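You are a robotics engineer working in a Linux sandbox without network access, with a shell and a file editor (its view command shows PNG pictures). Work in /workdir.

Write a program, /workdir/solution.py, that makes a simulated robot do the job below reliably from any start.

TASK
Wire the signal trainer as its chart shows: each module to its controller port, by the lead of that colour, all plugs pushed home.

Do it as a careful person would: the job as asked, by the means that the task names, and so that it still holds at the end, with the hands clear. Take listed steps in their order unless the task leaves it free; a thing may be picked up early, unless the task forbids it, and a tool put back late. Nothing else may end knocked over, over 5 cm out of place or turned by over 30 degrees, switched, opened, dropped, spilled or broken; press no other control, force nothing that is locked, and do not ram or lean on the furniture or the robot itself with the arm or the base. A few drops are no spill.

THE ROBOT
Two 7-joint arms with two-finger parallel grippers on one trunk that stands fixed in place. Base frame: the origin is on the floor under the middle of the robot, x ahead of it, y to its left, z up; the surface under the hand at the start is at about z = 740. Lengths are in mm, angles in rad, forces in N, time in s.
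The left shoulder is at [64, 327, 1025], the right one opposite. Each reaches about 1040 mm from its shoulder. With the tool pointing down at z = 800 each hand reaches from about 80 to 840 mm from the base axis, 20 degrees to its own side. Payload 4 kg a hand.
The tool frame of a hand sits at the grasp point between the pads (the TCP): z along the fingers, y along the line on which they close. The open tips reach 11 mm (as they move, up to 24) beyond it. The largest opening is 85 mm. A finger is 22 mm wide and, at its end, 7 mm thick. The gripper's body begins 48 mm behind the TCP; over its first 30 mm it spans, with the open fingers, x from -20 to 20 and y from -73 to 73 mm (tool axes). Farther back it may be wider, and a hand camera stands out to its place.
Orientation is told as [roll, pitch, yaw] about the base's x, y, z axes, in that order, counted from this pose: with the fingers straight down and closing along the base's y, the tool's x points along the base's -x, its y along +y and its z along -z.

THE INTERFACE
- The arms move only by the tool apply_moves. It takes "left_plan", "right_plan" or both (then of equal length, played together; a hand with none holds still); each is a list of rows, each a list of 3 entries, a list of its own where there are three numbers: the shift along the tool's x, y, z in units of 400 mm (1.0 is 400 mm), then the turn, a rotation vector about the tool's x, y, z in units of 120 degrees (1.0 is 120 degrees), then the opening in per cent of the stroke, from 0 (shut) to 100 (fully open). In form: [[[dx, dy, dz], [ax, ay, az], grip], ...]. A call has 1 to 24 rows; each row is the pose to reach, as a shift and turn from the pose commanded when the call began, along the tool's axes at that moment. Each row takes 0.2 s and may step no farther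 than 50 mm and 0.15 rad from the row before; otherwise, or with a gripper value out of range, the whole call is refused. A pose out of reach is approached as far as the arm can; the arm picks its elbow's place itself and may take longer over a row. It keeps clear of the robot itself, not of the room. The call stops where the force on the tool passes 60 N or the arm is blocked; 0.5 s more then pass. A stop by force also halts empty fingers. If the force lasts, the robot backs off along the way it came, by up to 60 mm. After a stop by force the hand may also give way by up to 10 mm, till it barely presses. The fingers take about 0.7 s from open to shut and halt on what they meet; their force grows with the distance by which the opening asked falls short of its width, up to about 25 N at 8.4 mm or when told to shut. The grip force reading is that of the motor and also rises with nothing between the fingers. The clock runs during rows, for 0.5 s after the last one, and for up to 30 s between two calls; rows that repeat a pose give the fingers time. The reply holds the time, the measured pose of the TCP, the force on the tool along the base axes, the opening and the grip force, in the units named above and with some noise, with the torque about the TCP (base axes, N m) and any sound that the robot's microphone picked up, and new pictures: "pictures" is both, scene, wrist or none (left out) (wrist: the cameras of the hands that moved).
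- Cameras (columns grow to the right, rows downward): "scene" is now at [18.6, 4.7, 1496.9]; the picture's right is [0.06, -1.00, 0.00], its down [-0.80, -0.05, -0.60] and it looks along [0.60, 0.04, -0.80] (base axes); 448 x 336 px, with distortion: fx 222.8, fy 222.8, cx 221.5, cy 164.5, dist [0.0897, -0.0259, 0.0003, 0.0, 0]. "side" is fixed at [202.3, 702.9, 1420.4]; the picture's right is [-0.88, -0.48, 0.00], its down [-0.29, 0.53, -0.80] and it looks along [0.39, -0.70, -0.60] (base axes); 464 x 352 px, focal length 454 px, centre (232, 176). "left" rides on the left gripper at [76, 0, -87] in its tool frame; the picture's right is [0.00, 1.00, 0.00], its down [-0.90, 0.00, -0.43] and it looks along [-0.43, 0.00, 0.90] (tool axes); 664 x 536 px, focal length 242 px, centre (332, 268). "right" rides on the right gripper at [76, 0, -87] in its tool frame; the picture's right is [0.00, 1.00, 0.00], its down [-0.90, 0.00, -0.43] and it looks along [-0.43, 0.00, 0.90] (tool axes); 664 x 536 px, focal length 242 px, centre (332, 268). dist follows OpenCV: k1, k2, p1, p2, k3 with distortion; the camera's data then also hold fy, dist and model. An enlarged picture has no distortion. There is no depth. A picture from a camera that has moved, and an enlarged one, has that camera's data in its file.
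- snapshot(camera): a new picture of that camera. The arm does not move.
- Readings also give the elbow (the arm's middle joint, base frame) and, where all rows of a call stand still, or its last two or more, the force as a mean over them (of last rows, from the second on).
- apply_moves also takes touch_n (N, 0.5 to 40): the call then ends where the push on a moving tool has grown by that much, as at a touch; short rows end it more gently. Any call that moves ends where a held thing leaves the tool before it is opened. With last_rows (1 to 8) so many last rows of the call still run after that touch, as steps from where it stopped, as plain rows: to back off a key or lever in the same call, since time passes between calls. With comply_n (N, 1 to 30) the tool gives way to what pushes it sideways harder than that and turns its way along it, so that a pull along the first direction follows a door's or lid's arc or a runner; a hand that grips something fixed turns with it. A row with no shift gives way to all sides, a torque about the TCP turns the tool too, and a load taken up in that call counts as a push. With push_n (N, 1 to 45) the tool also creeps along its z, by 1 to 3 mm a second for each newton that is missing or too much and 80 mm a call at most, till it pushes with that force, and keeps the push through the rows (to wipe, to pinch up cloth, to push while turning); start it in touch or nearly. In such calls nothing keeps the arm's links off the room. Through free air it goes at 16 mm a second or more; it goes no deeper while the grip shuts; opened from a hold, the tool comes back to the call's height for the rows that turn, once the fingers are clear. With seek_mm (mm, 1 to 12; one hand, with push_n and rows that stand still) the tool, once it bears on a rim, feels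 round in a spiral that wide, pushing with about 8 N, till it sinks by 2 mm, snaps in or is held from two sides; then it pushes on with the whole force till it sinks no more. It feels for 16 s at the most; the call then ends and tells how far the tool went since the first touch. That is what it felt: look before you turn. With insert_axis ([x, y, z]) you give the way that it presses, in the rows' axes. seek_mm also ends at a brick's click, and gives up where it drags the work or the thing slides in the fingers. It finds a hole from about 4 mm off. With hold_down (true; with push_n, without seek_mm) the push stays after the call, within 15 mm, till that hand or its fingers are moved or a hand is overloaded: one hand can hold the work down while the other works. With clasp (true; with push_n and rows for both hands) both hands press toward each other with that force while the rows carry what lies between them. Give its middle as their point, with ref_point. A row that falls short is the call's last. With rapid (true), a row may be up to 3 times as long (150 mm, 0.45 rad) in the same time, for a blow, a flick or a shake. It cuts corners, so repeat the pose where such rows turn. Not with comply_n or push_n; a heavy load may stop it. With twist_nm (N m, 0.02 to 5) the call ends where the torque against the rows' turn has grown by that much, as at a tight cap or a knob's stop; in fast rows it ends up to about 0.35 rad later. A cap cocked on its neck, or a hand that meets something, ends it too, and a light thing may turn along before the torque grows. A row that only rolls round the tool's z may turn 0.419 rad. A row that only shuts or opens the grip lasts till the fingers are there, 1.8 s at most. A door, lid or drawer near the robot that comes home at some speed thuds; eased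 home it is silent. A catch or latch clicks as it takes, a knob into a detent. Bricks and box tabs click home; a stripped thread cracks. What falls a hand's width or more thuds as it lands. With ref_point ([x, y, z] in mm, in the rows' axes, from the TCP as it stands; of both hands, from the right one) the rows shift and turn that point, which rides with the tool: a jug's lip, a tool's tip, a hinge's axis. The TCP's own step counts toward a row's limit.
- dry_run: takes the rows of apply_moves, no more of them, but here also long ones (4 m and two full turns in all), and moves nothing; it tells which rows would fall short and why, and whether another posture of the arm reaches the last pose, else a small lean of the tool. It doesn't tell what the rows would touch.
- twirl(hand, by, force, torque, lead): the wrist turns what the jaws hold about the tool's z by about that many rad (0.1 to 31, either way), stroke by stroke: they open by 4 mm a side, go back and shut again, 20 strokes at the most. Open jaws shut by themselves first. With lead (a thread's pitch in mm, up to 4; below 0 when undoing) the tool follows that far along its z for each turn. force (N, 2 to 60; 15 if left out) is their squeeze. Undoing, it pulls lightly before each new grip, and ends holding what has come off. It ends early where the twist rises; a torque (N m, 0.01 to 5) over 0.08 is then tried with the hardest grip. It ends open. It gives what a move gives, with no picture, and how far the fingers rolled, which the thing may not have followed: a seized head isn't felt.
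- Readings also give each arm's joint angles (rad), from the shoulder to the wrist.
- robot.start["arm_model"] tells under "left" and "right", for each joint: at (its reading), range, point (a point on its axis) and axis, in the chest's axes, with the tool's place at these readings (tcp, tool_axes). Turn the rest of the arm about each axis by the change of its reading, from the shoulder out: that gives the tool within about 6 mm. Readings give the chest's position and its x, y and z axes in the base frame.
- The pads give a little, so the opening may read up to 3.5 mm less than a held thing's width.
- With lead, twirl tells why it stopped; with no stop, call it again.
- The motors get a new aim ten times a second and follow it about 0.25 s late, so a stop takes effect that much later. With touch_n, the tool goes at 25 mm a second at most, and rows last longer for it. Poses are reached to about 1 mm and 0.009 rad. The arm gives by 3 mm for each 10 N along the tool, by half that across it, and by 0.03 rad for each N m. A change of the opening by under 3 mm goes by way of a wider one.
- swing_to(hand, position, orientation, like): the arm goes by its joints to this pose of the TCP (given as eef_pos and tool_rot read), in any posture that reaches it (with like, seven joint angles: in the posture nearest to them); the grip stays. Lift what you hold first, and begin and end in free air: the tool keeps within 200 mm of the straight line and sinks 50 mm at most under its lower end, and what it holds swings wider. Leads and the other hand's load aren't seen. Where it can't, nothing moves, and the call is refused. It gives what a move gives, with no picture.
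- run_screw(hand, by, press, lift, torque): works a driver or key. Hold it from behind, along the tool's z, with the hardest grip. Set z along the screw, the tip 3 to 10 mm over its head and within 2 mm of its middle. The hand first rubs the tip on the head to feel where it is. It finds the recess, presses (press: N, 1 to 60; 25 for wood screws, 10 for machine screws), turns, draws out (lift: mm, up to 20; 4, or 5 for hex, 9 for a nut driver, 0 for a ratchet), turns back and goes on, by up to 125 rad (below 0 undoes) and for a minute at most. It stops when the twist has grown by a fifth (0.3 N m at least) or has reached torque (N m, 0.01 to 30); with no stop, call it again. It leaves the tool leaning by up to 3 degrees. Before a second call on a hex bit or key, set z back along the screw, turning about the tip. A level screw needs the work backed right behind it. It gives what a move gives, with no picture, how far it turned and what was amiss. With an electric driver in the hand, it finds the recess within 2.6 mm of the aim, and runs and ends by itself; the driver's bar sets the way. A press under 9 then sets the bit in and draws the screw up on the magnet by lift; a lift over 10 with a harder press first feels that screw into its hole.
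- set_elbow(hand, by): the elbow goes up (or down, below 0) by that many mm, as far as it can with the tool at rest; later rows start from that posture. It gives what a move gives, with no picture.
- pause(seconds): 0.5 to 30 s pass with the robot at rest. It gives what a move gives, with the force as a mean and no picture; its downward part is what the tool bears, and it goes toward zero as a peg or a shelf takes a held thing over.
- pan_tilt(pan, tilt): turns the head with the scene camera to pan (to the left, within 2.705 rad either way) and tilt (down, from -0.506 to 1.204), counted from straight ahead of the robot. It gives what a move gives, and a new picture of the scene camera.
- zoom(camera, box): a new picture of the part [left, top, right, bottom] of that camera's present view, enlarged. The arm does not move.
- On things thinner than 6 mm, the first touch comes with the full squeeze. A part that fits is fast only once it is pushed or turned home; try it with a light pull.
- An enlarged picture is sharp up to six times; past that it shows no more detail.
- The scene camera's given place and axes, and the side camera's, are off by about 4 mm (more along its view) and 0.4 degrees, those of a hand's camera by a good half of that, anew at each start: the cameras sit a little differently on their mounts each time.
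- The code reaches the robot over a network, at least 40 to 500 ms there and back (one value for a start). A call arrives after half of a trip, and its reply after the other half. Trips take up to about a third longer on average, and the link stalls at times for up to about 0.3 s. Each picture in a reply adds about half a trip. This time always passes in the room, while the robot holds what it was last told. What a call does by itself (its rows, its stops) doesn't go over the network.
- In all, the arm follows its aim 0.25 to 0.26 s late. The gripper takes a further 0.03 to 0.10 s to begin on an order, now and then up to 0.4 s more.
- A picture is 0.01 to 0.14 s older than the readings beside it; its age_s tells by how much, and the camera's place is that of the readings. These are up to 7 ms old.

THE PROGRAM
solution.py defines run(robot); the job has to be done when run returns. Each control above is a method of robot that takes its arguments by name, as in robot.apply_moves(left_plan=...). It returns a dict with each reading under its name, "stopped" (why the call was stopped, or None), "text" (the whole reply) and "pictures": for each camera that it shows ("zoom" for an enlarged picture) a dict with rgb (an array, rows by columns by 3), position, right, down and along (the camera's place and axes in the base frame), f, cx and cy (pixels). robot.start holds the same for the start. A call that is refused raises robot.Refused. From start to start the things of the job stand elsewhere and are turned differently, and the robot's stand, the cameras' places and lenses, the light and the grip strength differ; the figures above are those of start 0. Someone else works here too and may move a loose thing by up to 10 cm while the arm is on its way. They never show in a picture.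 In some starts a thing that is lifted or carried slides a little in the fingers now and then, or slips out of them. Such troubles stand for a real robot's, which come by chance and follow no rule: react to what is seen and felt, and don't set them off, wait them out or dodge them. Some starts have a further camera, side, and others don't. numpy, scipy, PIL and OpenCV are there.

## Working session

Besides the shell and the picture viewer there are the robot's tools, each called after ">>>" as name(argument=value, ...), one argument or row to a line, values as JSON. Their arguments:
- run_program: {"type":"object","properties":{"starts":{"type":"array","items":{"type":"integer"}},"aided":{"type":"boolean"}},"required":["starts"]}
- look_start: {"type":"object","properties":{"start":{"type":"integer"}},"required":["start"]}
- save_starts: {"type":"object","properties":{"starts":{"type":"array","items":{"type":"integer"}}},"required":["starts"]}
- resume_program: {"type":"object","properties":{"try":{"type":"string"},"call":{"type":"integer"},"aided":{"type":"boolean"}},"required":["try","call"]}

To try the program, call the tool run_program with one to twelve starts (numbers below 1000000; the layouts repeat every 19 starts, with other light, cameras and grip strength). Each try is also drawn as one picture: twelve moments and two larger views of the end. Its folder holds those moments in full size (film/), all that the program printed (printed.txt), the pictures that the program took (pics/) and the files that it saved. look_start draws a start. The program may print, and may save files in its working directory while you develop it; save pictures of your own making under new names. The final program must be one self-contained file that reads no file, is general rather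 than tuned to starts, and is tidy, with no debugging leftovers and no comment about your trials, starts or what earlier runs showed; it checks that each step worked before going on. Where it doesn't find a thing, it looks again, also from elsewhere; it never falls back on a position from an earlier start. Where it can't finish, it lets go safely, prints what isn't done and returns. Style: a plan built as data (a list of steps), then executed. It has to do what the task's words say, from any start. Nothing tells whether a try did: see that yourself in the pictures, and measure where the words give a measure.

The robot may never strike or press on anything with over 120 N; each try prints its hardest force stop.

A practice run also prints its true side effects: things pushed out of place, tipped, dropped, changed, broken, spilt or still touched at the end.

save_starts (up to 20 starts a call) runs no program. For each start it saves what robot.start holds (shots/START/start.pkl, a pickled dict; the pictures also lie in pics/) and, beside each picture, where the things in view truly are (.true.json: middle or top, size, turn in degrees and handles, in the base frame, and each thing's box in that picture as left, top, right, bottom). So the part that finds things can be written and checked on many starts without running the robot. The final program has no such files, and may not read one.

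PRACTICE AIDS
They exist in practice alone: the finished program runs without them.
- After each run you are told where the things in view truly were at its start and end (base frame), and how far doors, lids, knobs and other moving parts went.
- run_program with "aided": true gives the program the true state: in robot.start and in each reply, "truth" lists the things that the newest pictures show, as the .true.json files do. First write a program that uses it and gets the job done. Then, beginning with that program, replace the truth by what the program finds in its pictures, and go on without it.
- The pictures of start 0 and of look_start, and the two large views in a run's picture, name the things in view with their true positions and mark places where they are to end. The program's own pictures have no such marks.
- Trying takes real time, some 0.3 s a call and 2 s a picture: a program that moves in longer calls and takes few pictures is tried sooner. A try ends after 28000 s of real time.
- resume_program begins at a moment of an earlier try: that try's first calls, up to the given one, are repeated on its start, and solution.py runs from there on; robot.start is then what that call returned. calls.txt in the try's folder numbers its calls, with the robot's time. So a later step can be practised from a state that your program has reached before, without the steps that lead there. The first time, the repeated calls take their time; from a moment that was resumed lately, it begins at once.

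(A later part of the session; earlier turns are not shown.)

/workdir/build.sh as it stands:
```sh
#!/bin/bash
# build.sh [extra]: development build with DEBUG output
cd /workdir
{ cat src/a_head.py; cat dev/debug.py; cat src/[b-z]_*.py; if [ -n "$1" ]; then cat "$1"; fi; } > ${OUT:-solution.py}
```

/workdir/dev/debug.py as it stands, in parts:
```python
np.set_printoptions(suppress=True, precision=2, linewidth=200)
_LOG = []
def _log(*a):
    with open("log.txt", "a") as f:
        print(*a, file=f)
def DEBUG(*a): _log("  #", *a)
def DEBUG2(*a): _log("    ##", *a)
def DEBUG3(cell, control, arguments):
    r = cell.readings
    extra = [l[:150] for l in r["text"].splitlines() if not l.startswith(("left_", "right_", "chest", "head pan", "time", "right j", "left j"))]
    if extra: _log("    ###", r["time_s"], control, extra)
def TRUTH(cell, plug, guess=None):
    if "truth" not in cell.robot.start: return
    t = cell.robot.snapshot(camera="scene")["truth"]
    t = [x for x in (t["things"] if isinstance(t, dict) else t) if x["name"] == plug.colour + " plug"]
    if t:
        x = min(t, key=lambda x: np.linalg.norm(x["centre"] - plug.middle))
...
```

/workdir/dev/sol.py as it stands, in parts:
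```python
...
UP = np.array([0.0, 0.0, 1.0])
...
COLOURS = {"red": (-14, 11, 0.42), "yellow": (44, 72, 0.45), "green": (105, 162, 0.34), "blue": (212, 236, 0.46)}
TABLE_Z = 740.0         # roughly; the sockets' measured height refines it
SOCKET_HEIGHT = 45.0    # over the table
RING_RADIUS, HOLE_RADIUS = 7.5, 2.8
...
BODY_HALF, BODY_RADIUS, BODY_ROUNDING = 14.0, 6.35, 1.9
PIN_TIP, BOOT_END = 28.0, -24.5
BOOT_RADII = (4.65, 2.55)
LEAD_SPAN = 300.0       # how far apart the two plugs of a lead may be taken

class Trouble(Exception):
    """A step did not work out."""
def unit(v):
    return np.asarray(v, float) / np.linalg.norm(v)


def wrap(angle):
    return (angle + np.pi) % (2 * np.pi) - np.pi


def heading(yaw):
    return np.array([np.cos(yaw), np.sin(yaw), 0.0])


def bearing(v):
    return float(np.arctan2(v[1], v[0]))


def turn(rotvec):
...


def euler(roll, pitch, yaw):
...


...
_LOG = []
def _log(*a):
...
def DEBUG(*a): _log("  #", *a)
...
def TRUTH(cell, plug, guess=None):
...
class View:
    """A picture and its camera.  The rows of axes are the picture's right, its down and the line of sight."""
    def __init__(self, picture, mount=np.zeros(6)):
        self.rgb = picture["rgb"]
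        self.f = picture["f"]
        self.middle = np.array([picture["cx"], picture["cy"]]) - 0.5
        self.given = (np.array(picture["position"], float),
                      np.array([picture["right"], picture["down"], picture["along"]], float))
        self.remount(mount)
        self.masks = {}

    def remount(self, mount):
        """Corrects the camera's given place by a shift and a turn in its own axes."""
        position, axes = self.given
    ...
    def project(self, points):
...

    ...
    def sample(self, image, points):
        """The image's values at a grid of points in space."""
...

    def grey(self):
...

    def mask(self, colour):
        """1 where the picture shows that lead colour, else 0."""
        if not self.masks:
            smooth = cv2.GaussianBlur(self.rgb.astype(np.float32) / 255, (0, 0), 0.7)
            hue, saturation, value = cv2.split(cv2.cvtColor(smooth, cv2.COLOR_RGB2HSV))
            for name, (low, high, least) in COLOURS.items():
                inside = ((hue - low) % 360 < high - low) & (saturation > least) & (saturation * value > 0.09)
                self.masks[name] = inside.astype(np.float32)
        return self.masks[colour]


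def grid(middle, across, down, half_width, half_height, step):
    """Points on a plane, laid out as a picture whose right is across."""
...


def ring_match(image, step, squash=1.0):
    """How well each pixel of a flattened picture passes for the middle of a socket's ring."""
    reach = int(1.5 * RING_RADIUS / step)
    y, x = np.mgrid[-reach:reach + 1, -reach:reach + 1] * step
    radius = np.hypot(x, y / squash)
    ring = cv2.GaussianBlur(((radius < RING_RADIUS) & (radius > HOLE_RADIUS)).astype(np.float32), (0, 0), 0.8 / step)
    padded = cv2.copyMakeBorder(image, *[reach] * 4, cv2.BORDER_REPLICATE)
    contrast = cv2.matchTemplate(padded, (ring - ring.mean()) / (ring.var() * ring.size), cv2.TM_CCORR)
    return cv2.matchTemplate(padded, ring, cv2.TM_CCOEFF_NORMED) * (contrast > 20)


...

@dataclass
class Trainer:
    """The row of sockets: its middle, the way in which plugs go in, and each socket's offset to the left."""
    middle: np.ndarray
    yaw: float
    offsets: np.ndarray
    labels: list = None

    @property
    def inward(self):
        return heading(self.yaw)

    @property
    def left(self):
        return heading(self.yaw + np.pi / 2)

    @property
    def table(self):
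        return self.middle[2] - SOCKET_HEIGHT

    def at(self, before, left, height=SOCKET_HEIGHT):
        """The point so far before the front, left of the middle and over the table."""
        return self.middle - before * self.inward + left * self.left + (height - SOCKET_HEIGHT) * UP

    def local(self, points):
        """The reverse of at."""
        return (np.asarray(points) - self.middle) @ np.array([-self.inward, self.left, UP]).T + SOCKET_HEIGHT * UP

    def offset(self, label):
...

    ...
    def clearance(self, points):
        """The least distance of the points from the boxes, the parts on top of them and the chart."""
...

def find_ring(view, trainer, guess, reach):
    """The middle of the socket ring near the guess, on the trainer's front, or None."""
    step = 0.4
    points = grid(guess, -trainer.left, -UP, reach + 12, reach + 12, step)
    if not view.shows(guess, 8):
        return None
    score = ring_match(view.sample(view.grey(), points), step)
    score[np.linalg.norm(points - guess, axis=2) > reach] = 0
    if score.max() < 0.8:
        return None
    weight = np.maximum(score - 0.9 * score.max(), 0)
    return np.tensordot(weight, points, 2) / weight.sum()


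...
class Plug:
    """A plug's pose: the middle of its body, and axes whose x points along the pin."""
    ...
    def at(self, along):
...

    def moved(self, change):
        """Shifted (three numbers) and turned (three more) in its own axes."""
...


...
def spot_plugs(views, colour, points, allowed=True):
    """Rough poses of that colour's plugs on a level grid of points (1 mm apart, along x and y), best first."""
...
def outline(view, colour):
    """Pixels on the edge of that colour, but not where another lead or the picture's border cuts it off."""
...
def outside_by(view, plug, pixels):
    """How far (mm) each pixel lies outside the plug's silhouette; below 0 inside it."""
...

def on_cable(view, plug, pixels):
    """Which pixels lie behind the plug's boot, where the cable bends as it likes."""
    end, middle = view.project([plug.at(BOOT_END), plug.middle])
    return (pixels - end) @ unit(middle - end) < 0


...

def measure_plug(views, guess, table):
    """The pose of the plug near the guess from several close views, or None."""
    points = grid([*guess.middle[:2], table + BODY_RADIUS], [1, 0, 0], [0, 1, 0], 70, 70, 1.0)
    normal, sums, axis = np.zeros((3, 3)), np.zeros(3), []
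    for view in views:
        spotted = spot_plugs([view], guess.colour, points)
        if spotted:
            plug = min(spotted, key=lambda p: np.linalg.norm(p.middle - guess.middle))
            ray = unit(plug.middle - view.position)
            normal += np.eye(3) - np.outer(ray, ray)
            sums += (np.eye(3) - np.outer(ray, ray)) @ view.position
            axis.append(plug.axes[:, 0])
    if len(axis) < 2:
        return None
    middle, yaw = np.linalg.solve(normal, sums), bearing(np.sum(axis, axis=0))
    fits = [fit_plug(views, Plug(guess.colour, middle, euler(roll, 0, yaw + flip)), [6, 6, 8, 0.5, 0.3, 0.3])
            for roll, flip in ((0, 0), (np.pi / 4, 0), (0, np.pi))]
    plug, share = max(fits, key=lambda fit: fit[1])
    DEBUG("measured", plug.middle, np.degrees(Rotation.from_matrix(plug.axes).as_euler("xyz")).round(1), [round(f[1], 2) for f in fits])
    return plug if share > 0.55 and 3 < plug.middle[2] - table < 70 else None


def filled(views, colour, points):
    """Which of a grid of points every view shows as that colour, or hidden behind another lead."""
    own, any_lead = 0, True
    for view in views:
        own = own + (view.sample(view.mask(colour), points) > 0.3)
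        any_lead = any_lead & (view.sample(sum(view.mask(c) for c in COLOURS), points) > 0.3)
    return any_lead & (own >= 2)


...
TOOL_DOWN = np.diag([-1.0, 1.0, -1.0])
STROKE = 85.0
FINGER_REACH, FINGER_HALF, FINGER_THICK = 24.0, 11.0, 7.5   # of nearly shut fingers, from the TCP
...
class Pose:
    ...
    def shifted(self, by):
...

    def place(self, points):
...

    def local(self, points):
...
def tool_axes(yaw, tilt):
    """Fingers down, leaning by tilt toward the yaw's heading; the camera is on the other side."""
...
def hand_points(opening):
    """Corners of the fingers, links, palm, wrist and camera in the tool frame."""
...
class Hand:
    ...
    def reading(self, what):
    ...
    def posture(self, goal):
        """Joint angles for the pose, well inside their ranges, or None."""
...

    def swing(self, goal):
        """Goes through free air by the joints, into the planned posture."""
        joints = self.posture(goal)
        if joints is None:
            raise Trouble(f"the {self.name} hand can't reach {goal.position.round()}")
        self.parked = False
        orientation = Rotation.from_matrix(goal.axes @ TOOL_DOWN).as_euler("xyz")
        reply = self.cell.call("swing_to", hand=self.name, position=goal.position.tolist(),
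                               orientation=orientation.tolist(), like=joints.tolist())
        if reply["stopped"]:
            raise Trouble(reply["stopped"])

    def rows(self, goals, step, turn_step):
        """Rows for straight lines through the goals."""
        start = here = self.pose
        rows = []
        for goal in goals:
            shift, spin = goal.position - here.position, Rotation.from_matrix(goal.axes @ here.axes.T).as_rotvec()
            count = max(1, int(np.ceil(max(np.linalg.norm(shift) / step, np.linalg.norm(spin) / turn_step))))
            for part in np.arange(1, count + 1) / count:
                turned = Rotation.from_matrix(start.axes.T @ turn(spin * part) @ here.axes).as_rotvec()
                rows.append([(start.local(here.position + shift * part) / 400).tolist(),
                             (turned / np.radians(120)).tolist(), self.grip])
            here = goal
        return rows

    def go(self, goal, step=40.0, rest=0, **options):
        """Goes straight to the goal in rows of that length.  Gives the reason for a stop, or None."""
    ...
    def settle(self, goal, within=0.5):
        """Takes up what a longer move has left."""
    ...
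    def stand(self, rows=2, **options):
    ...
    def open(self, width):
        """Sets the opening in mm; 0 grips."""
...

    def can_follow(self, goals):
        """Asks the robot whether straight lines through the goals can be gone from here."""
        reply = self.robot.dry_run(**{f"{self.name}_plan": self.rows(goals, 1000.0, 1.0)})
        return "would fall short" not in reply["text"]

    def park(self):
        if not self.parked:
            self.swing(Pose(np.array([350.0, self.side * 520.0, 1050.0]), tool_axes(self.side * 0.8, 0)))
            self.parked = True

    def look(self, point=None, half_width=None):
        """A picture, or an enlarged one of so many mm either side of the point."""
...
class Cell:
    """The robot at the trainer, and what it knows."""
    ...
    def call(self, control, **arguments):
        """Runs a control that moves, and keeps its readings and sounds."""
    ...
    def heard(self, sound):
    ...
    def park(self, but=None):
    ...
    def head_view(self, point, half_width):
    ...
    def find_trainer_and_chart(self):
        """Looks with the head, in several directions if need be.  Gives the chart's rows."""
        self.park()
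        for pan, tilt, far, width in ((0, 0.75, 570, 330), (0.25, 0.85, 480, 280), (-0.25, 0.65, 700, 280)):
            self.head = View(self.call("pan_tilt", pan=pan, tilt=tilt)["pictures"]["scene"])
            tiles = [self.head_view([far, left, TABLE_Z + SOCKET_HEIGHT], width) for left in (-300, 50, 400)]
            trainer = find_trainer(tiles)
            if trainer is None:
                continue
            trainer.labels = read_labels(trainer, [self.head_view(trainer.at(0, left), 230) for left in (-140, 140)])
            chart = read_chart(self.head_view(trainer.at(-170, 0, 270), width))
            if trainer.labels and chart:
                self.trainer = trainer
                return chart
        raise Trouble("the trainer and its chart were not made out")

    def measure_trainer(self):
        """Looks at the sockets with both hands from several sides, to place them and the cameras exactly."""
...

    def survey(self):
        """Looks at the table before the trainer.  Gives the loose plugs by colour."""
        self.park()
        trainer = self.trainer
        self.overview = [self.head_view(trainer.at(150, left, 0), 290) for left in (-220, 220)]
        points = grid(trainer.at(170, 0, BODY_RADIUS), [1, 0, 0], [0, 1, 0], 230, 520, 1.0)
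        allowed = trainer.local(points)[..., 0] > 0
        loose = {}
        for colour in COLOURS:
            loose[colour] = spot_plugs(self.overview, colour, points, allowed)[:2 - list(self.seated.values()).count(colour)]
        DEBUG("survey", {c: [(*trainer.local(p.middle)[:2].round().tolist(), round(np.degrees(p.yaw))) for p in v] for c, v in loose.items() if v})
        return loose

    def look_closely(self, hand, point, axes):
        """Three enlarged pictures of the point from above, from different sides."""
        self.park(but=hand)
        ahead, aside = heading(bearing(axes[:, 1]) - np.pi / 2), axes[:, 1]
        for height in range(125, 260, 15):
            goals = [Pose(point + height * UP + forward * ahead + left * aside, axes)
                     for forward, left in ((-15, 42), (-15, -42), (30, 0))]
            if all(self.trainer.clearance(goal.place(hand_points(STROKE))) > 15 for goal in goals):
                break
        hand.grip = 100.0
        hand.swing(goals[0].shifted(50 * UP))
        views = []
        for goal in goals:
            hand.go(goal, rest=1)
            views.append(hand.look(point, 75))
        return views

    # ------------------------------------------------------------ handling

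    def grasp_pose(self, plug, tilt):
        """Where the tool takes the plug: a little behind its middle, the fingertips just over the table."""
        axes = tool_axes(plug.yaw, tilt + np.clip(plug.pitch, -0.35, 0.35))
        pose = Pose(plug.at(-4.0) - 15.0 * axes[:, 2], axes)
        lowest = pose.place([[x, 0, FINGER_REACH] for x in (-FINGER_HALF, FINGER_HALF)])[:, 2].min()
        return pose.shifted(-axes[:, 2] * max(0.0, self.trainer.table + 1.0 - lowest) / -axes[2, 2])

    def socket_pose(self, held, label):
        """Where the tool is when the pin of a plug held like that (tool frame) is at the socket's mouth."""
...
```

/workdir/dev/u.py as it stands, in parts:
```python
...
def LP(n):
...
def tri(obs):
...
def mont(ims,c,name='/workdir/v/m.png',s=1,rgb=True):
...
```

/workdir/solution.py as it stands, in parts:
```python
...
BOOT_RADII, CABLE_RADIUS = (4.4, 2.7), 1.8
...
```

View /workdir/v/m.png

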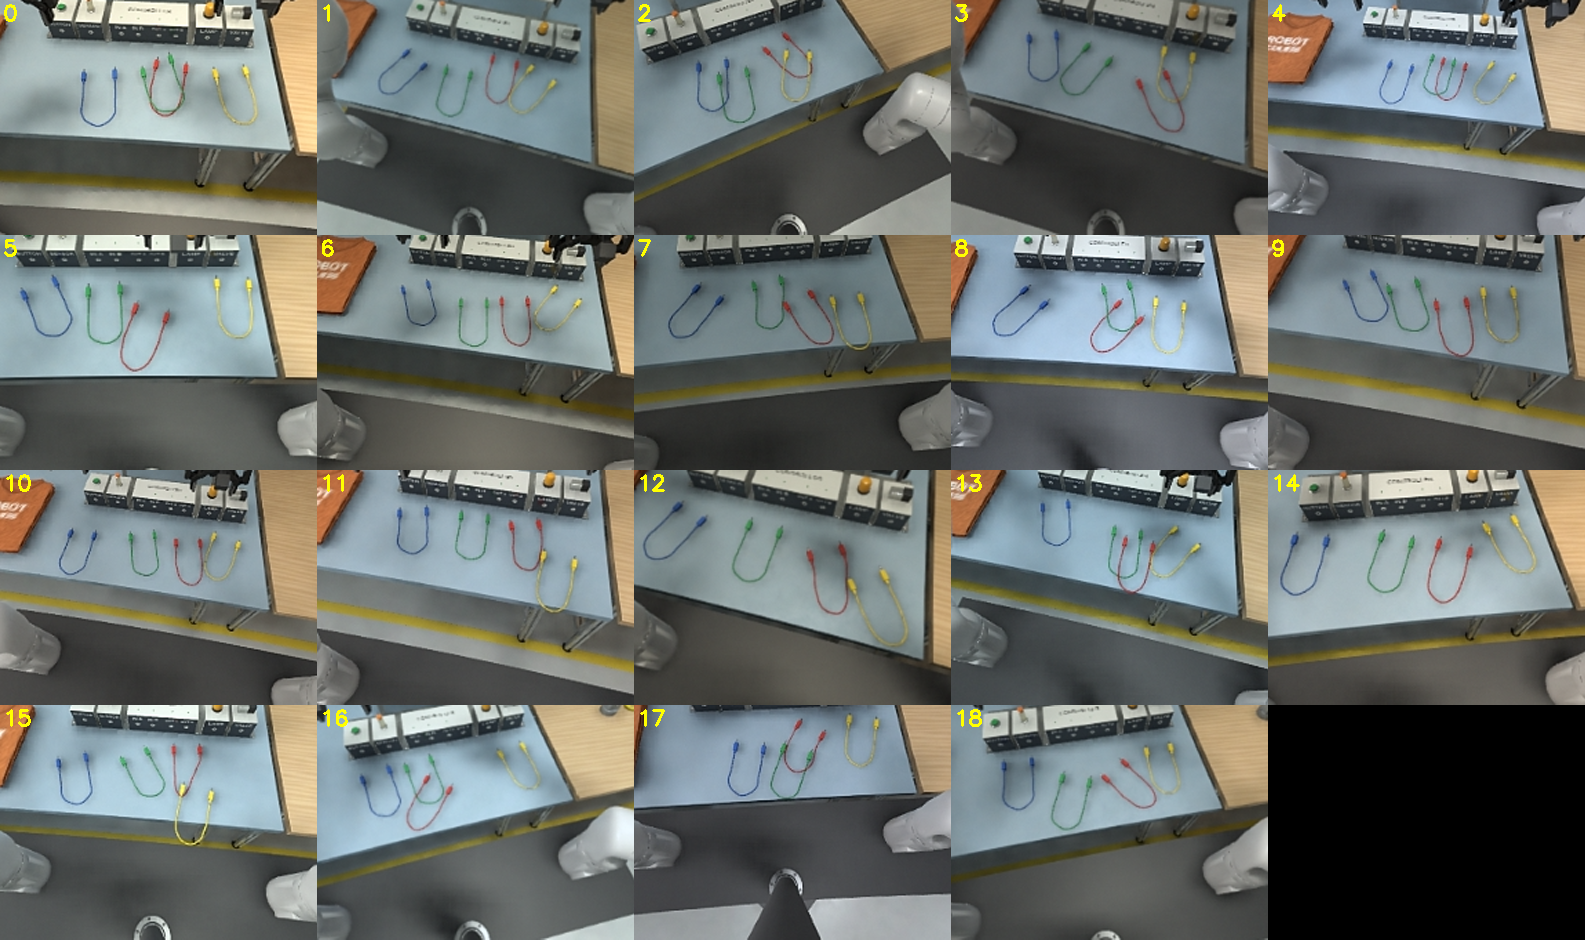

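```bash
cd /workdir && python3 - <<'E'
import re
def sub(path, old, new):
    s=open(path).read()
    assert s.count(old)==1,(path,old,s.count(old))
    open(path,'w').write(s.replace(old,new))
b='src/b_view.py'
sub(b,'''        self.masks = {}

''','''        self.masks = {}
        self.least_chroma = 0.09

''')
sub(b,'''                inside = ((hue - low) % 360 < high - low) & (saturation > least) & (saturation * value > 0.09)
                self.masks[name] = inside.astype(np.float32)
''','''                vivid = (saturation > least) & (saturation * value > self.least_chroma)
                self.masks[name] = (vivid & ((hue - low) % 360 < high - low)).astype(np.float32)
''')
sub(b,'''def ring_match(image, step, squash=1.0):
    """How well each pixel of a flattened picture passes for the middle of a socket's ring."""
    reach = int(1.5 * RING_RADIUS / step)
''','''def ring_match(image, step, squash=1.0, extent=1.5 * RING_RADIUS):
    """How well each pixel of a flattened picture passes for the middle of a socket's ring, out to the extent."""
    reach = int(extent / step)
''')
sub(b,'''def find_ring(view, trainer, guess, reach):''','''def find_ring(view, trainer, guess, reach, extent=1.5 * RING_RADIUS):''')
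sub(b,'''    score = ring_match(view.sample(view.grey(), points), step)
    score[np.linalg.norm(points - guess, axis=2) > reach] = 0
''','''    score = ring_match(view.sample(view.grey(), points), step, extent=extent)
    score[np.linalg.norm(points - guess, axis=2) > reach] = 0
    if extent < 6: DEBUG("ring score", score.max())
''')
c='src/c_plug.py'
s=open(c).read()
i=s.index('def on_cable'); j=s.index('def measure_plug'); k=s.index('def filled')
s=s[:i]+'''def along_plug(view, plug, pixels):
    """Where along the plug's axis each pixel seems to lie."""
    end, middle = view.project([plug.at(BOOT_END), plug.middle])
    return BOOT_END * ((pixels - middle) @ (end - middle)) / ((end - middle) @ (end - middle))


def fit_plug(views, guess, spread, shaded=(0, 0)):
    """Fits the plug to its outlines, leaving out the cable and a shaded stretch of the plug.  spread: how far off
    the guess may be.  Gives the plug and the share of its outline that agrees."""
    outlines = [outline(view, guess.colour) for view in views]
    spread, x = np.array(spread), np.zeros(7)

    def misses(x, chosen):
        plug, swelling = guess.moved(x[:6] * spread), 0.15 * x[6]
        return np.concatenate([outside_by(view, plug, pixels) - swelling for view, pixels in zip(views, chosen)])

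    def within(reach):
        plug, chosen = guess.moved(x[:6] * spread), []
        for view, pixels in zip(views, outlines):
            along = along_plug(view, plug, pixels)
            chosen.append(pixels[(np.abs(outside_by(view, plug, pixels)) < reach) & (along > BOOT_END)
                                 & ((along <= shaded[0]) | (along >= shaded[1]))])
        return chosen

    for reach in (5.0, 2.5, 1.2):
        chosen = within(reach)
        if min(len(pixels) for pixels in chosen) < 20:
            return guess, 0.0
        weight = np.sqrt(40 * len(views) / sum(len(pixels) for pixels in chosen))
        x = least_squares(lambda x: np.concatenate([misses(x, chosen) * weight / 0.25, x]), x, loss="soft_l1",
                          f_scale=weight * 1.5, max_nfev=25, ftol=1e-4).x
    return guess.moved(x[:6] * spread), float(np.mean(np.abs(misses(x, within(4.0))) < 0.6))


'''+s[j:k]+'''def trace_leads(views, place, table, plug):
    """Points along the middle of each lead round the place, by colour.  The plug, if any, is left out."""
    level = grid([*place[:2], table], [1, 0, 0], [0, 1, 0], 81, 81, 1.5)
    points = level + np.arange(1.8, 90, 1.5)[:, None, None, None] * UP
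    insides, hiddens = [], []
    for view in views:
        def sampled(image):
            return view.sample(image, points.reshape(-1, *level.shape[1:])).reshape(points.shape[:3])

        blank = np.zeros(view.rgb.shape[:2], np.float32)
        if plug is not None:
            rows, columns = np.nonzero(cv2.dilate(view.mask(plug.colour), np.ones((3, 3))))
            blank[rows, columns] = outside_by(view, plug, np.column_stack([columns, rows])) < 1.5
        size = view.depth(place) / view.f
        masks = {colour: (view.mask(colour) > blank).astype(np.uint8) for colour in COLOURS}
        insides.append({c: sampled(np.minimum(size * cv2.distanceTransform(mask, cv2.DIST_L2, 3), CABLE_RADIUS))
                        for c, mask in masks.items()})
        hiddens.append({c: sampled(cv2.dilate(blank + sum(masks.values()) - mask, np.ones((5, 5)))) > 0.5
                        for c, mask in masks.items()})
    leads = {}
    for colour in COLOURS:
        inside, hidden = np.array([i[colour] for i in insides]), np.array([h[colour] for h in hiddens])
        seen = inside > 0.4
        score = inside.sum(0) / np.maximum(seen.sum(0), 1) * (seen | hidden).all(0) * (seen.sum(0) >= 2)
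        leads[colour] = points[(score > 0.9) & (score > ndimage.maximum_filter(score, (15, 5, 5)) - 0.25)]
    return leads


class Survey:
    """What views from the head show of the table before the trainer."""

    def __init__(self, views, trainer, seated):
        self.points = grid(trainer.at(170, 0, BODY_RADIUS), [1, 0, 0], [0, 1, 0], 230, 520, 1.0)
        before = trainer.local(self.points)[..., 0]
        self.seated = {label: colour for label, colour in seated.items() if any(
            view.sample(view.mask(colour), grid(trainer.at(14, trainer.offset(label)), trainer.inward, trainer.left,
                                                8, 4, 1.0)).mean() > 0.4 for view in views)}
        self.covers, self.loose = {}, {}
        for colour in COLOURS:
            self.covers[colour] = (np.max([view.sample(view.mask(colour), self.points) for view in views], axis=0)
                                   * (before > 0) * (before < TABLE_DEPTH) > 0.4)
            count = 2 - list(self.seated.values()).count(colour)
            self.loose[colour] = spot_plugs(views, colour, self.points, before > 0)[:count]
        self.gaps = {colour: ndimage.distance_transform_edt(~cover) for colour, cover in self.covers.items()}

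    def room(self, plug):
        """How far a plug lying like that is from the other leads."""
        cells = np.array([plug.at(along) - self.points[0, 0] for along in (-20, -5, 10, 22)])[:, 1::-1]
        return min(ndimage.map_coordinates(gap, cells.T, order=0).min()
                   for colour, gap in self.gaps.items() if colour != plug.colour)

    def touches_seated(self, colour):
        return any((self.gaps[other][self.covers[colour]] < 3).any() for other in set(self.seated.values()) - {colour})

    def covered(self, colour):
        """Whether another lead lies on this one, and so cuts it into pieces."""
        labels = ndimage.label(ndimage.binary_dilation(self.covers[colour]), np.ones((3, 3)))[0]
        return (np.bincount(labels.ravel())[1:] > 150).sum() > 1
'''
open(c,'w').write(s)
sub('src/a_head.py','BOOT_RADII = (4.65, 2.55)\n','BOOT_RADII, CABLE_RADIUS = (4.65, 2.55), 1.8\n')
sub('src/a_head.py','SOCKET_HEIGHT = 45.0 ','TABLE_DEPTH = 330.0     # before the trainer\nSOCKET_HEIGHT = 45.0 ')

d='src/d_hand.py'
s=open(d).read()
i=s.index('    def swing'); j=s.index('    def rows')
s=s[:i]+'''    def reaches(self, *goals):
        return all(self.posture(goal) is not None for goal in goals)

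    def nearest(self, goal):
        """The pose itself or, if that is out of reach, one nearer to where the arm is at ease."""
        way = np.array([440.0, self.side * 40.0, goal.position[2]]) - goal.position
        for shift in np.arange(0, np.linalg.norm(way), 30.0):
            for lean in (0.0, 0.2, -0.2):
                pose = Pose(goal.position + shift * unit(way), turn(-lean * goal.axes[:, 1]) @ goal.axes)
                if self.reaches(pose):
                    return pose
        return goal.shifted(way)

    def swing(self, goal, splits=2):
        """Goes through free air by the joints, into the planned posture, in parts where it would come near the trainer."""
        joints = self.posture(goal)
        if joints is None:
            raise Trouble(f"the {self.name} hand can't reach {goal.position.round()}")
        trainer, here = self.cell.trainer, self.pose
        if trainer and splits:
            gaps = [trainer.clearance(self.forward(between)[0].place(hand_points(STROKE)))
                    for between in np.linspace(self.reading("joint angles"), joints, 11)]
            if min(gaps) < min(45, gaps[0] - 3, gaps[-1] - 3):
                half = turn(Rotation.from_matrix(goal.axes @ here.axes.T).as_rotvec() / 2) @ here.axes
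                DEBUG("split swing", np.round(gaps))
                self.swing(self.nearest(Pose((here.position + goal.position) / 2 + 30 * UP, half)), splits - 1)
                return self.swing(goal, splits - 1)
        self.parked = False
        orientation = Rotation.from_matrix(goal.axes @ TOOL_DOWN).as_euler("xyz")
        reply = self.cell.call("swing_to", hand=self.name, position=goal.position.tolist(),
                               orientation=orientation.tolist(), like=joints.tolist())
        if reply["stopped"]:
            raise Trouble(reply["stopped"])

'''+s[j:]
i=s.index('    def can_follow'); j=s.index('    def park')
s=s[:i]+s[j:]
open(d,'w').write(s)

e='src/e_cell.py'
s=open(e).read()
s=s[:s.index('    def survey')]
s=s.replace('''@dataclass
class Step:
    """Put a plug of that colour into the socket with that label; its other plug belongs in mate."""
    colour: str
    socket: str
    mate: str


''','''@dataclass
class Grasp:
    """A way to take hold: the hand, the tool's pose, the opening and the width of what is gripped."""
    hand: Hand
    pose: Pose
    opening: float
    width: float


def in_tool(plug, tool):
    return Plug(plug.colour, tool.local(plug.middle), tool.axes.T @ plug.axes)


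def in_room(held, tool):
    return Plug(held.colour, tool.place(held.middle), tool.axes @ held.axes)


def fingers_free(pose, opening, leads, colour):
    """Whether the fingers get down to the pose and shut on nothing but that lead."""
    for other, points in leads.items():
        x, y, z = pose.local(points).T
        met = (np.abs(x) < FINGER_HALF + 2.5) & (np.abs(y) < opening / 2 + FINGER_THICK + 2.5) & (z < FINGER_REACH + 1.5)
        if np.count_nonzero(met & ((other != colour) | (np.abs(y) > 7))) > 2:
            return False
    return True


''')
s=s.replace('((0, 0.75, 570, 330), (0.25, 0.85, 480, 280), (-0.25, 0.65, 700, 280))','((0, 0.9, 570, 330), (0.25, 0.95, 480, 280), (-0.25, 0.85, 700, 280))')
s+='''    def survey(self):
        """Looks at the table before the trainer, and forgets plugs that are no longer in their sockets."""
        self.park()
        views = [self.head_view(self.trainer.at(160, left, 0), 280) for left in (-210, 210)]
        survey = Survey(views, self.trainer, self.seated)
        self.seated = survey.seated
        DEBUG("survey", {c: [(*self.trainer.local(p.middle)[:2].round().astype(int).tolist(), round(np.degrees(p.yaw))) for p in v] for c, v in survey.loose.items() if v}, "seated", list(self.seated))
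        return survey

    def look_closely(self, hands, point, yaw):
        """Three enlarged pictures of the point from above, from different sides, by one of the hands."""
        for turned, height, hand, tilt in itertools.product((yaw, 0.0, 0.7, -0.7), (125, 165, 210), hands, (0.2, 0.0)):
            axes = tool_axes(turned, tilt)
            goals = [Pose(point + height * UP + forward * heading(turned) + left * axes[:, 1], axes)
                     for forward, left in ((-25, 42), (-25, -42), (35, 0))]
            if (all(self.trainer.clearance(goal.place(hand_points(STROKE))) > 15 for goal in goals)
                    and hand.reaches(goals[0].shifted(30 * UP), *goals)):
                break
        else:
            raise Trouble("no hand can look at the plug")
        self.park(but=hand)
        hand.grip = 100.0
        hand.swing(goals[0].shifted(30 * UP))
        views = []
        for goal in goals:
            hand.reach(goal, within=25, rest=1)
            views.append(hand.look(point, 85))
        return views

    # ------------------------------------------------------------ choosing

    def hands_for(self, plug, label):
        """Both hands, first the one on whose side the plug and the socket are."""
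        leftness = plug.middle[1] + self.trainer.socket(label)[1] + 200 * wrap(plug.yaw)
        return sorted(self.hands, key=lambda hand: -hand.side * leftness)

    def tool_over(self, point, yaw, tilt, lowest=1.0):
        """The tool with the point between its fingertips, which stay so far over the table."""
        axes = tool_axes(yaw, tilt)
        pose = Pose(point - 15.0 * axes[:, 2], axes)
        tips = pose.place([[x, 0, FINGER_REACH] for x in (-FINGER_HALF, FINGER_HALF)])[:, 2].min()
        return pose.shifted(axes[:, 2] * max(0.0, self.trainer.table + lowest - tips) / axes[2, 2])

    def socket_pose(self, held, label):
        """Where the tool is when the pin of a plug held like that (tool frame) is level at the socket's mouth."""
        pin = held.axes[:, 0]
        axes = tool_axes(self.trainer.yaw, np.arctan2(pin[2], -pin[0]))
        return Pose(self.trainer.socket(label) - axes @ held.at(PIN_TIP), axes)

    def can_plug_in(self, hand, held, label):
        mouth, inward = self.socket_pose(held, label), self.trainer.inward
        home = mouth.shifted((PIN_TIP - BODY_HALF + 2) * inward)
        return (self.trainer.clearance(home.place(hand_points(26))) > -1
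                and hand.reaches(home.shifted(10 * UP), mouth.shifted(50 * (UP - inward))))

    def plugging_grasp(self, plug, label, leads):
        """A free grasp on the plug with which one hand can go on to plug it in, or None."""
        for colour, points in leads.items():
            offsets = points - plug.middle
            along, aside = offsets @ heading(plug.yaw), offsets @ heading(plug.yaw + np.pi / 2)
            over = (along > 0) & (along < PIN_TIP) & (np.abs(aside) < 5) & (offsets[:, 2] > along * np.tan(plug.pitch))
            if colour != plug.colour and np.count_nonzero(over) > 4 or abs(plug.pitch) > 0.6:
                return None
        able = {}
        for lowest, opening, along, tilt in itertools.product((1.0, 5.5), (24.0, 18.0), (-4, 0, -9), (0.2, 0.1, 0.35, 0.03)):
            pose = self.tool_over(plug.at(along), plug.yaw, tilt + plug.pitch, lowest)
            if (pose.local(plug.at(along))[2] > FINGER_REACH + 0.7 or not fingers_free(pose, opening, leads, plug.colour)
                    or self.trainer.clearance(pose.place(hand_points(opening))) < 3):
                continue
            for hand in self.hands_for(plug, label):
                if (hand, tilt) not in able:
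                    able[hand, tilt] = (hand.reaches(pose, pose.shifted(30 * UP))
                                        and self.can_plug_in(hand, in_tool(plug, pose), label))
                if able[hand, tilt]:
                    if leads: DEBUG("grasp", hand.name, lowest, opening, along, tilt)
                    return Grasp(hand, pose, opening, 2 * BODY_RADIUS)
        return None

    def moving_grasps(self, guess, plug, leads, hands):
        """Free grasps on the plug or on the cable behind it, good enough to move it, the nearest to it first."""
        holds = [(plug.at(along), plug.yaw, 2 * BODY_RADIUS) for along in (-4, 6, -13, 14)] if plug else []
        cable = leads[guess.colour]
        boot = (plug or guess).at(BOOT_END)
        away = np.linalg.norm((cable - boot)[:, :2], axis=1)
        for distance in range(4, 70, 8):
            ring = np.flatnonzero(np.abs(away - distance) < 2)
            if len(ring):
                last = holds[-1][0] if distance > 4 and holds else boot
                near = cable[np.linalg.norm(cable - cable[ring[np.linalg.norm(cable[ring] - last, axis=1).argmin()]], axis=1) < 9]
                if len(near) > 5:
                    along = np.linalg.svd((near - near.mean(0))[:, :2], full_matrices=False)[2][0]
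                    holds.append((near.mean(0), bearing(along * np.sign(along @ (boot - near.mean(0))[:2])), 2 * CABLE_RADIUS))
        for (point, yaw, width), opening, lowest in itertools.product(holds, (11.0, 6.0), (0.7, 5.5)):
            for flip, hand in itertools.product((0, np.pi), hands):
                pose = self.tool_over(point, yaw + flip, 0.0, lowest)
                if (pose.local(point)[2] < FINGER_REACH and fingers_free(pose, width + opening, leads, guess.colour)
                        and self.trainer.clearance(pose.place(hand_points(width + opening))) > 3
                        and hand.reaches(pose, pose.shifted(30 * UP))):
                    yield Grasp(hand, pose, width + opening, width)

    def resting_pose(self, hand, plug, tool, step, survey):
        """Where to take the tool to lay the plug on a clear spot from which it can be plugged in, or None."""
        trainer, spots = self.trainer, []
        for before, left, yaw in itertools.product(range(90, 250, 25), range(-325, 330, 25), (0, 0.5, -0.5, 1.0, -1.0)):
            spot = Plug(plug.colour, trainer.at(before, left, BODY_RADIUS), euler(0, 0, trainer.yaw + yaw))
            shift = np.linalg.norm(spot.middle - plug.middle)
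            if step.mate in self.seated:
                way = spot.at(BOOT_END) - trainer.at(70, trainer.offset(step.mate))
                if not 110 < np.linalg.norm(way) < 260:
                    continue
                yaw = (abs(yaw) + abs(wrap(yaw - bearing(way)))) / 2
            if shift > 35:
                spots.append((0.04 * (shift + abs(left - trainer.offset(step.socket))) + 8 * abs(yaw)
                              - 2 * min(survey.room(spot), 32), spot))
        for _, spot in sorted(spots, key=lambda s: s[0])[:400:2]:
            spin = euler(0, 0, spot.yaw - plug.yaw)
            pose = Pose(spot.middle + spin @ (tool.position - plug.middle), spin @ tool.axes)
            pose.position[2] = trainer.table + FINGER_REACH + 4
            if (abs(wrap(bearing(pose.axes[:, 1]) - np.pi / 2 - hand.side * 1.1)) < 2.3
                    and trainer.clearance(pose.place(hand_points(26))) > 10
                    and hand.reaches(pose) and self.plugging_grasp(spot, step.socket, {})):
                DEBUG("rest", trainer.local(spot.middle), np.degrees(spot.yaw), survey.room(spot))
                return pose
        return None

    def landing(self, hand, mouth, step, survey):
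        """A clear spot beside the socket for the dangling plug to come down on, and the tool's pose over it."""
        trainer, spots = self.trainer, []
        for before, aside in itertools.product((130, 160, 190, 220), (-200, -160, -120, -80, 80, 120, 160, 200)):
            left = trainer.offset(step.socket) + aside
            spot = Plug(step.colour, trainer.at(before, left, BODY_RADIUS), euler(0, 0, trainer.yaw))
            if abs(left) < 300:
                spots.append((0.05 * (before + abs(left - trainer.offset(step.mate))) - min(survey.room(spot), 45), spot))
        for _, spot in sorted(spots, key=lambda s: s[0]):
            pose = Pose(spot.middle + 70 * trainer.inward + 380 * UP, mouth.axes)
            if np.linalg.norm(hand.nearest(pose).position - pose.position) < 35:
                break
        DEBUG("landing", trainer.local(spot.middle), survey.room(spot))
        return pose

    # ------------------------------------------------------------ handling

    def take(self, grasp):
        """Goes down to the grasp, feeling its way, and grips."""
        hand, pose, back = grasp.hand, grasp.pose, -grasp.pose.axes[:, 2]
        self.park(but=hand)
        hover = hand.nearest(pose.shifted(125 * UP))
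        if hand.parked or np.trace(hand.pose.axes.T @ hover.axes) < 2.7:
            hand.swing(hover)
        hand.grip = 100 * grasp.opening / STROKE
        hand.reach(pose.shifted(60 * back), 30, within=25)
        hand.reach(pose.shifted(18 * back), 15, rest=1)
        hand.settle(pose.shifted(18 * back))
        if hand.go(pose, 2.0, touch_n=4):
            DEBUG("touched", hand.pose.position - pose.position)
            if (hand.pose.position - pose.position) @ back > 4.5:
                raise Trouble("something lies under the fingers")
            hand.go(hand.pose.shifted(0.7 * back), 2.0)
        gripped_at = hand.pose
        width = hand.open(0)
        DEBUG("gripped", width, hand.pose.position - pose.position, hand.force)
        if not grasp.width / 2 - 0.5 < width < grasp.width + 5:
            raise Trouble(f"the fingers closed to {width} mm")
        return gripped_at

    def carry(self, hand, goal, step=15.0, **options):
        """Carries what the hand holds to the pose, or as near as it reaches."""
        hand.reach(hand.nearest(goal), step, within=80, **options)

    def lay_down(self, hand, pose):
        self.carry(hand, Pose(np.append(hand.pose.position[:2], self.trainer.table + 110), hand.pose.axes), 10)
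        self.carry(hand, pose.shifted(85 * UP))
        hand.reach(pose.shifted(25 * UP), 10, within=25)
        hand.go(pose, 3.0, touch_n=3)

    def let_go(self, hand):
        """Opens, and goes up and away from the trainer."""
        hand.open(min(max(hand.reading("width") + 11, 18), 30))
        tool = hand.pose.shifted(-30 * hand.pose.axes[:, 2])
        hand.go(tool, 10)
        tool.position[2] = max(tool.position[2], self.trainer.table + 200)
        hand.go(hand.nearest(tool.shifted(-40 * self.trainer.inward)), 30)

    def aim(self, hand, held, label):
        """Looks at the plug in the fingers and at the socket before it.  Gives the pose at the socket's mouth anew."""
        tool, socket = hand.pose, self.trainer.socket(label)
        guess = in_room(held, tool)
        view = hand.look(guess.at(8), 38)
        view.least_chroma = 0.05
        plug, share = fit_plug([view], guess, [3.0, 1.0, 1.0, 0.02, 0.03, 0.01], shaded=(-12, 15))
        ring = find_ring(view, self.trainer, socket, 5, extent=5)
        seen = in_tool(plug, tool)
        DEBUG("held", held.middle, seen.middle, "tip shift", seen.at(PIN_TIP) - held.at(PIN_TIP), round(share, 2), "ring", None if ring is None else ring - socket)
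        TRUTH(self, plug, guess)
        mouth = self.socket_pose(held, label)
        if ring is not None and share > 0.6:
            mouth = mouth.shifted(self.trainer.left * ((ring - socket - plug.at(PIN_TIP) + guess.at(PIN_TIP)) @ self.trainer.left))
        return mouth

    def push_home(self, hand, mouth):
        """Puts the pin in, pushes till the plug snaps home and tries it with a light pull."""
        inward = self.trainer.inward

        def depth():
            return (hand.pose.position - mouth.position) @ inward

        hand.settle(mouth.shifted(-3 * inward), 0.4)
        DEBUG("aim", hand.pose.position - mouth.position)
        self.sounds.clear()
        hand.go(mouth.shifted(4 * inward), 0.8, rest=2)
        DEBUG("entered", hand.pose.position - mouth.position, hand.force)
        if -hand.force @ inward > 8 or depth() < 2:
            hand.stand(3, push_n=15, seek_mm=6, insert_axis=(hand.pose.axes.T @ inward).tolist())
            DEBUG("sought", hand.pose.position - mouth.position, hand.force, self.sounds)
        for _ in range(8):
            push = -hand.force @ inward
            if push > 15:
                break
            hand.go(hand.pose.shifted(inward * np.clip(14.0 - depth() + (17 - push) / 7, 0.5, 6)), 1.0, rest=2)
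            DEBUG("pushed", hand.pose.position - mouth.position, hand.force, self.sounds)
        if not self.heard("snap"):
            raise Trouble("the plug did not snap in")
        home = depth()
        for wanted in (4.0, 0.0):
            for _ in range(4):
                excess = hand.force - wanted * inward
                if abs(excess @ inward) < 1.5:
                    break
                hand.go(hand.pose.shifted(excess / 8), 1.0, rest=2)
                DEBUG("eased", hand.pose.position - mouth.position, hand.force, self.sounds)
        if self.heard("pop") or depth() < home - 3:
            raise Trouble("the plug does not hold")

    def draw_clear(self, hand, mouth, step, survey):
        """Lifts the whole lead off the table, out of the others, and lays its far end down near the socket."""
        trainer = self.trainer
        left = np.clip(trainer.local(hand.pose.position)[1], -240, 240)
        self.carry(hand, Pose(trainer.at(100, left, 430), mouth.axes), 20, touch_n=6)
        PIC(self)
        over = self.landing(hand, mouth, step, survey)
        self.carry(hand, over.shifted(40 * UP), 15)
        PIC(self)
        self.carry(hand, over.shifted(-70 * UP), 10)
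        PIC(self)
        self.carry(hand, over.shifted(-220 * UP - 80 * trainer.inward), 12)
        PIC(self)

    def put_in(self, grasp, plug, step, survey):
        """Takes the plug and plugs it in.  Where that fails, the plug is laid down again."""
        hand, trainer = grasp.hand, self.trainer
        try:
            held = in_tool(plug, self.take(grasp))
            pin = unit(held.axes[:, 0] * [1, 0, 1])
            held = Plug(held.colour, held.middle * [1, 0, 1], np.array([pin, [0, 1, 0], np.cross(pin, [0, 1, 0])]).T)
            mouth = self.socket_pose(held, step.socket)
            try:
                self.carry(hand, hand.pose.shifted(80 * UP), 10)
                others = [np.linalg.norm(p.middle - mouth.position) for p in survey.loose[step.colour]]
                if step.mate not in self.seated and (survey.touches_seated(step.colour) or max(others) > LEAD_SPAN):
                    self.draw_clear(hand, mouth, step, survey)
                self.carry(hand, mouth.shifted(50 * (UP - trainer.inward)))
                hand.reach(mouth.shifted(-10 * trainer.inward), 10, rest=1)
                self.push_home(hand, self.aim(hand, held, step.socket))
                self.seated[step.socket] = step.colour
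            except Trouble as trouble:
                DEBUG("failed", trouble)
                self.give_up(hand, held, step, survey)
                raise
        finally:
            self.let_go(hand)

    def give_up(self, hand, held, step, survey):
        """Draws back and lays the plug down, if it is still in the fingers."""
        if hand.reading("width") > 3:
            if self.trainer.local(hand.pose.position)[0] < 60:
                hand.go(hand.pose.shifted(-25 * self.trainer.inward), 3.0)
            pose = self.resting_pose(hand, in_room(held, hand.pose), hand.pose, step, survey)
            if pose is not None:
                self.lay_down(hand, pose)

    def set_aside(self, guess, plug, leads, step, survey):
        """Moves a plug that can't be plugged in from where it lies to a clear spot.  Tells whether it did."""
        for grasp in itertools.islice(self.moving_grasps(guess, plug, leads, self.hands_for(guess, step.socket)), 6):
            pose = self.resting_pose(grasp.hand, plug or guess, grasp.pose, step, survey)
            if pose is not None:
                DEBUG("set aside", grasp.hand.name, grasp.width, grasp.opening, grasp.pose.position - guess.middle)
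                try:
                    self.take(grasp)
                    self.lay_down(grasp.hand, pose)
                finally:
                    self.let_go(grasp.hand)
                return True
        return False

    def plug_in(self, step):
        """One go at the step: plugs in a plug of its lead, or else moves one to where that can be done."""
        trainer, survey = self.trainer, self.survey()
        way = np.sign(trainer.offset(step.socket) - trainer.offset(step.mate))
        rough = [(guess, self.plugging_grasp(guess, step.socket, {})) for guess in survey.loose[step.colour]]
        rough.sort(key=lambda r: (r[1] is None, survey.room(r[0]) < 8, -way * trainer.local(r[0].middle)[1]))
        seen = []
        for guess, grasp in rough:
            hands = [grasp.hand] if grasp else []
            views = self.look_closely(hands + self.hands_for(guess, step.socket), guess.middle, guess.yaw)
            plug = measure_plug(views, guess, trainer.table)
            if plug: TRUTH(self, plug)
            leads = trace_leads(views, guess.middle, trainer.table, plug)
            SAVE(views, guess, plug, leads, trainer)
            grasp = plug and self.plugging_grasp(plug, step.socket, leads)
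            if grasp:
                return self.put_in(grasp, plug, step, survey)
            seen.append((guess, plug, leads))
        if not any(self.set_aside(*sight, step, survey) for sight in seen):
            raise Trouble(f"no {step.colour} plug can be taken hold of")
'''
open(e,'w').write(s)
open('src/f_plan.py','w').write('''

# ---------------------------------------------------------------- the plan

@dataclass(frozen=True)
class Step:
    """Put a plug of that colour into the socket with that label; its other plug belongs in mate."""
    colour: str
    socket: str
    mate: str


def build_plan(chart, trainer, survey):
    """Two steps for each row of the chart.  Leads that lie on top go first, and of those the ones near their sockets."""
    leads = []
    for module, colour, port in chart:
        lies = np.mean([trainer.local(plug.middle)[1] for plug in survey.loose[colour]] or [0])
        near, far = sorted((module, port), key=lambda label: abs(trainer.offset(label) - lies))
        way = abs(trainer.offset(near) - lies)
        leads.append((survey.covered(colour), way, [Step(colour, near, far), Step(colour, far, near)]))
    DEBUG("plan", [(l[2][0].colour, l[0], round(l[1])) for l in leads])
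    return [step for *_, steps in sorted(leads, key=lambda lead: lead[:2]) for step in steps]


def execute(cell, plan):
    """Works through the plan.  A step that is not done after a few goes waits till the others have had theirs."""
    goes = dict.fromkeys(plan, 0)
    while True:
        pending = [step for step in plan if step.socket not in cell.seated and goes[step] < 4]
        if not pending:
            return
        step = min(pending, key=lambda s: goes[s] // 5)
        goes[step] += 1
        DEBUG("=====", step, cell.readings["time_s"])
        try:
            cell.plug_in(step)
        except Trouble as trouble:
            DEBUG("TROUBLE", trouble)
            print(f"{step.colour} to {step.socket}: {str(trouble)[:120]}")


def run(robot):
    cell = Cell(robot)
    chart = cell.find_trainer_and_chart()
    cell.measure_trainer()
    plan = build_plan(chart, cell.trainer, cell.survey())
    execute(cell, plan)
    cell.survey()
    print(len(cell.seated), "seated")
''')
open('dev/debug.py','a').write('''def PIC(cell):
    if "truth" in cell.robot.start:
        r = cell.robot.snapshot(camera="side" if "side" in cell.robot.start["pictures"] else "scene")
        t = r["truth"]
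        _log("  # PIC", cell.readings["time_s"], [(h.name, cell.trainer.local(h.pose.position).round()) for h in cell.hands if not h.parked],
             [(x["name"][:-5], cell.trainer.local(x["centre"]).round().tolist(), x.get("yaw"), x.get("tilt")) for x in (t["things"] if isinstance(t, dict) else t) if x["name"].endswith(" plug") and cell.trainer.local(x["centre"])[2] > 60])
def SAVE(views, guess, plug, leads, trainer):
    import pickle
    _LOG.append(1)
    pickle.dump(([dict(rgb=v.rgb, f=v.f, cx=v.middle[0] + .5, cy=v.middle[1] + .5, position=v.position, right=v.axes[0], down=v.axes[1], along=v.axes[2]) for v in views],
                 vars(guess), plug and vars(plug), leads, vars(trainer)), open(f"close{len(_LOG):02d}.pkl", "wb"))
    _log("  # saved", len(_LOG), {c: len(p) for c, p in leads.items()})


''')
E
sed -i 's/^def DEBUG2.*/def DEBUG2(*a): pass/' dev/debug.py; OUT=dev/sol.py ./build.sh; cat > dev/t7.py <<'E'
from u import *
import sol as S,time,fake
D='runs/008_start0/pics/'
M=pickle.load(open('dev/M8.pkl','rb'))
T=S.Trainer(np.array([650.,71.3,785.1]),0.,np.array([-270,-180,-84,-32,32,84,180,270.]),['VALVE', 'LAMP', 'OUT B', 'OUT A', 'IN B', 'IN A', 'SENSOR', 'BUTTON'])
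names=sorted(glob.glob(D+'*_zoom.json')); Z=[(int(os.path.basename(n)[:3]),json.load(open(n))) for n in names]
trip=[];i=0
while i<len(Z)-2:
    if all(880<Z[i+k][1]['position'][2]<1100 for k in range(3)) and Z[i+2][0]-Z[i][0]==4: trip.append([Z[i+k][0] for k in range(3)]); i+=3
    else: i+=1
print(trip)
class Rb: pass
r=Rb(); r.start=pickle.load(open('/workdir/shots/0/start.pkl','rb')); cell=S.Cell(r); cell.trainer=T
ims=[]
for t in trip[2:]:
    ps=[LP(D+f'{n:03d}_zoom') for n in t]
    c,_=tri([(p,332,268) for p in ps]); 
    best=None
    for h in M:
      vs=[S.View(p,M[h]) for p in ps]
      for col in S.COLOURS:
        if vs[0].mask(col)[258:278,322:342].mean()<.3: continue
        g=S.Plug(col,c,np.eye(3)); p=S.measure_plug(vs,g,T.table)
        if p is not None:
            sh=S.fit_plug(vs,p,[6,6,8,.5,.3,.3])[1]
            if best is None or sh>best[0]: best=(sh,vs,p)
    if best is None: print(t,'none'); continue
    sh,vs,p=best
    t0=time.time(); leads=S.trace_leads(vs,p.middle,T.table,p); t1=time.time()
    g=cell.plugging_grasp(p,'IN B',leads); t2=time.time()
    mg=[(x.hand.name,x.width,x.opening) for x in S.itertools.islice(cell.moving_grasps(p,p,leads,cell.hands),3)]
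    print(t,p.colour,p.middle,round(sh,2),{k:len(v) for k,v in leads.items()},g and (g.hand.name,g.opening),mg,round(t1-t0,1),round(t2-t1,1))
    im=vs[2].rgb.copy()
    for k,v in leads.items():
        for q,px in zip(v,vs[2].project(v)):
            z=int(np.clip((q[2]-740)*8,0,255)); cv2.circle(im,tuple(px.astype(int).tolist()),1,(z,0,255-z) if z>32 else (255,255,255),-1)
    ims.append(im)
mont(ims[:9],3,s=.75)
E
./py dev/t7.py; rm -f log.txt dev/log.txt
```

```text
[[53, 55, 57], [95, 97, 99], [131, 133, 135], [167, 169, 171], [189, 191, 193], [233, 235, 237], [315, 317, 319], [355, 357, 359]]
[131, 133, 135] red [566.1   44.8  748.86] 1.0 {'red': 36, 'yellow': 0, 'green': 4940, 'blue': 0} ('left', 24.0) [('left', 12.7, 23.7), ('right', 12.7, 23.7), ('left', 12.7, 23.7)] 1.9 0.0
[167, 169, 171] red [609.95 -12.5  752.58] 0.96 {'red': 59, 'yellow': 0, 'green': 3512, 'blue': 0} None [('left', 12.7, 23.7), ('right', 12.7, 23.7), ('left', 12.7, 23.7)] 2.4 0.0
[189, 191, 193] yellow [ 547.85 -132.28  743.86] 0.99 {'red': 722, 'yellow': 25, 'green': 125, 'blue': 0} ('left', 24.0) [('left', 12.7, 23.7), ('right', 12.7, 23.7), ('right', 12.7, 23.7)] 1.8 0.0
[233, 235, 237] green [532.71  72.57 747.58] 0.97 {'red': 161, 'yellow': 3086, 'green': 41, 'blue': 183} ('left', 24.0) [('left', 12.7, 23.7), ('right', 12.7, 23.7), ('right', 12.7, 23.7)] 1.8 0.0
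[315, 317, 319] blue [521.53  83.03 748.67] 0.95 {'red': 174, 'yellow': 1845, 'green': 400, 'blue': 34} None [('left', 3.6, 9.6), ('right', 3.6, 9.6), ('right', 3.6, 9.6)] 1.8 0.0
[355, 357, 359] none
```

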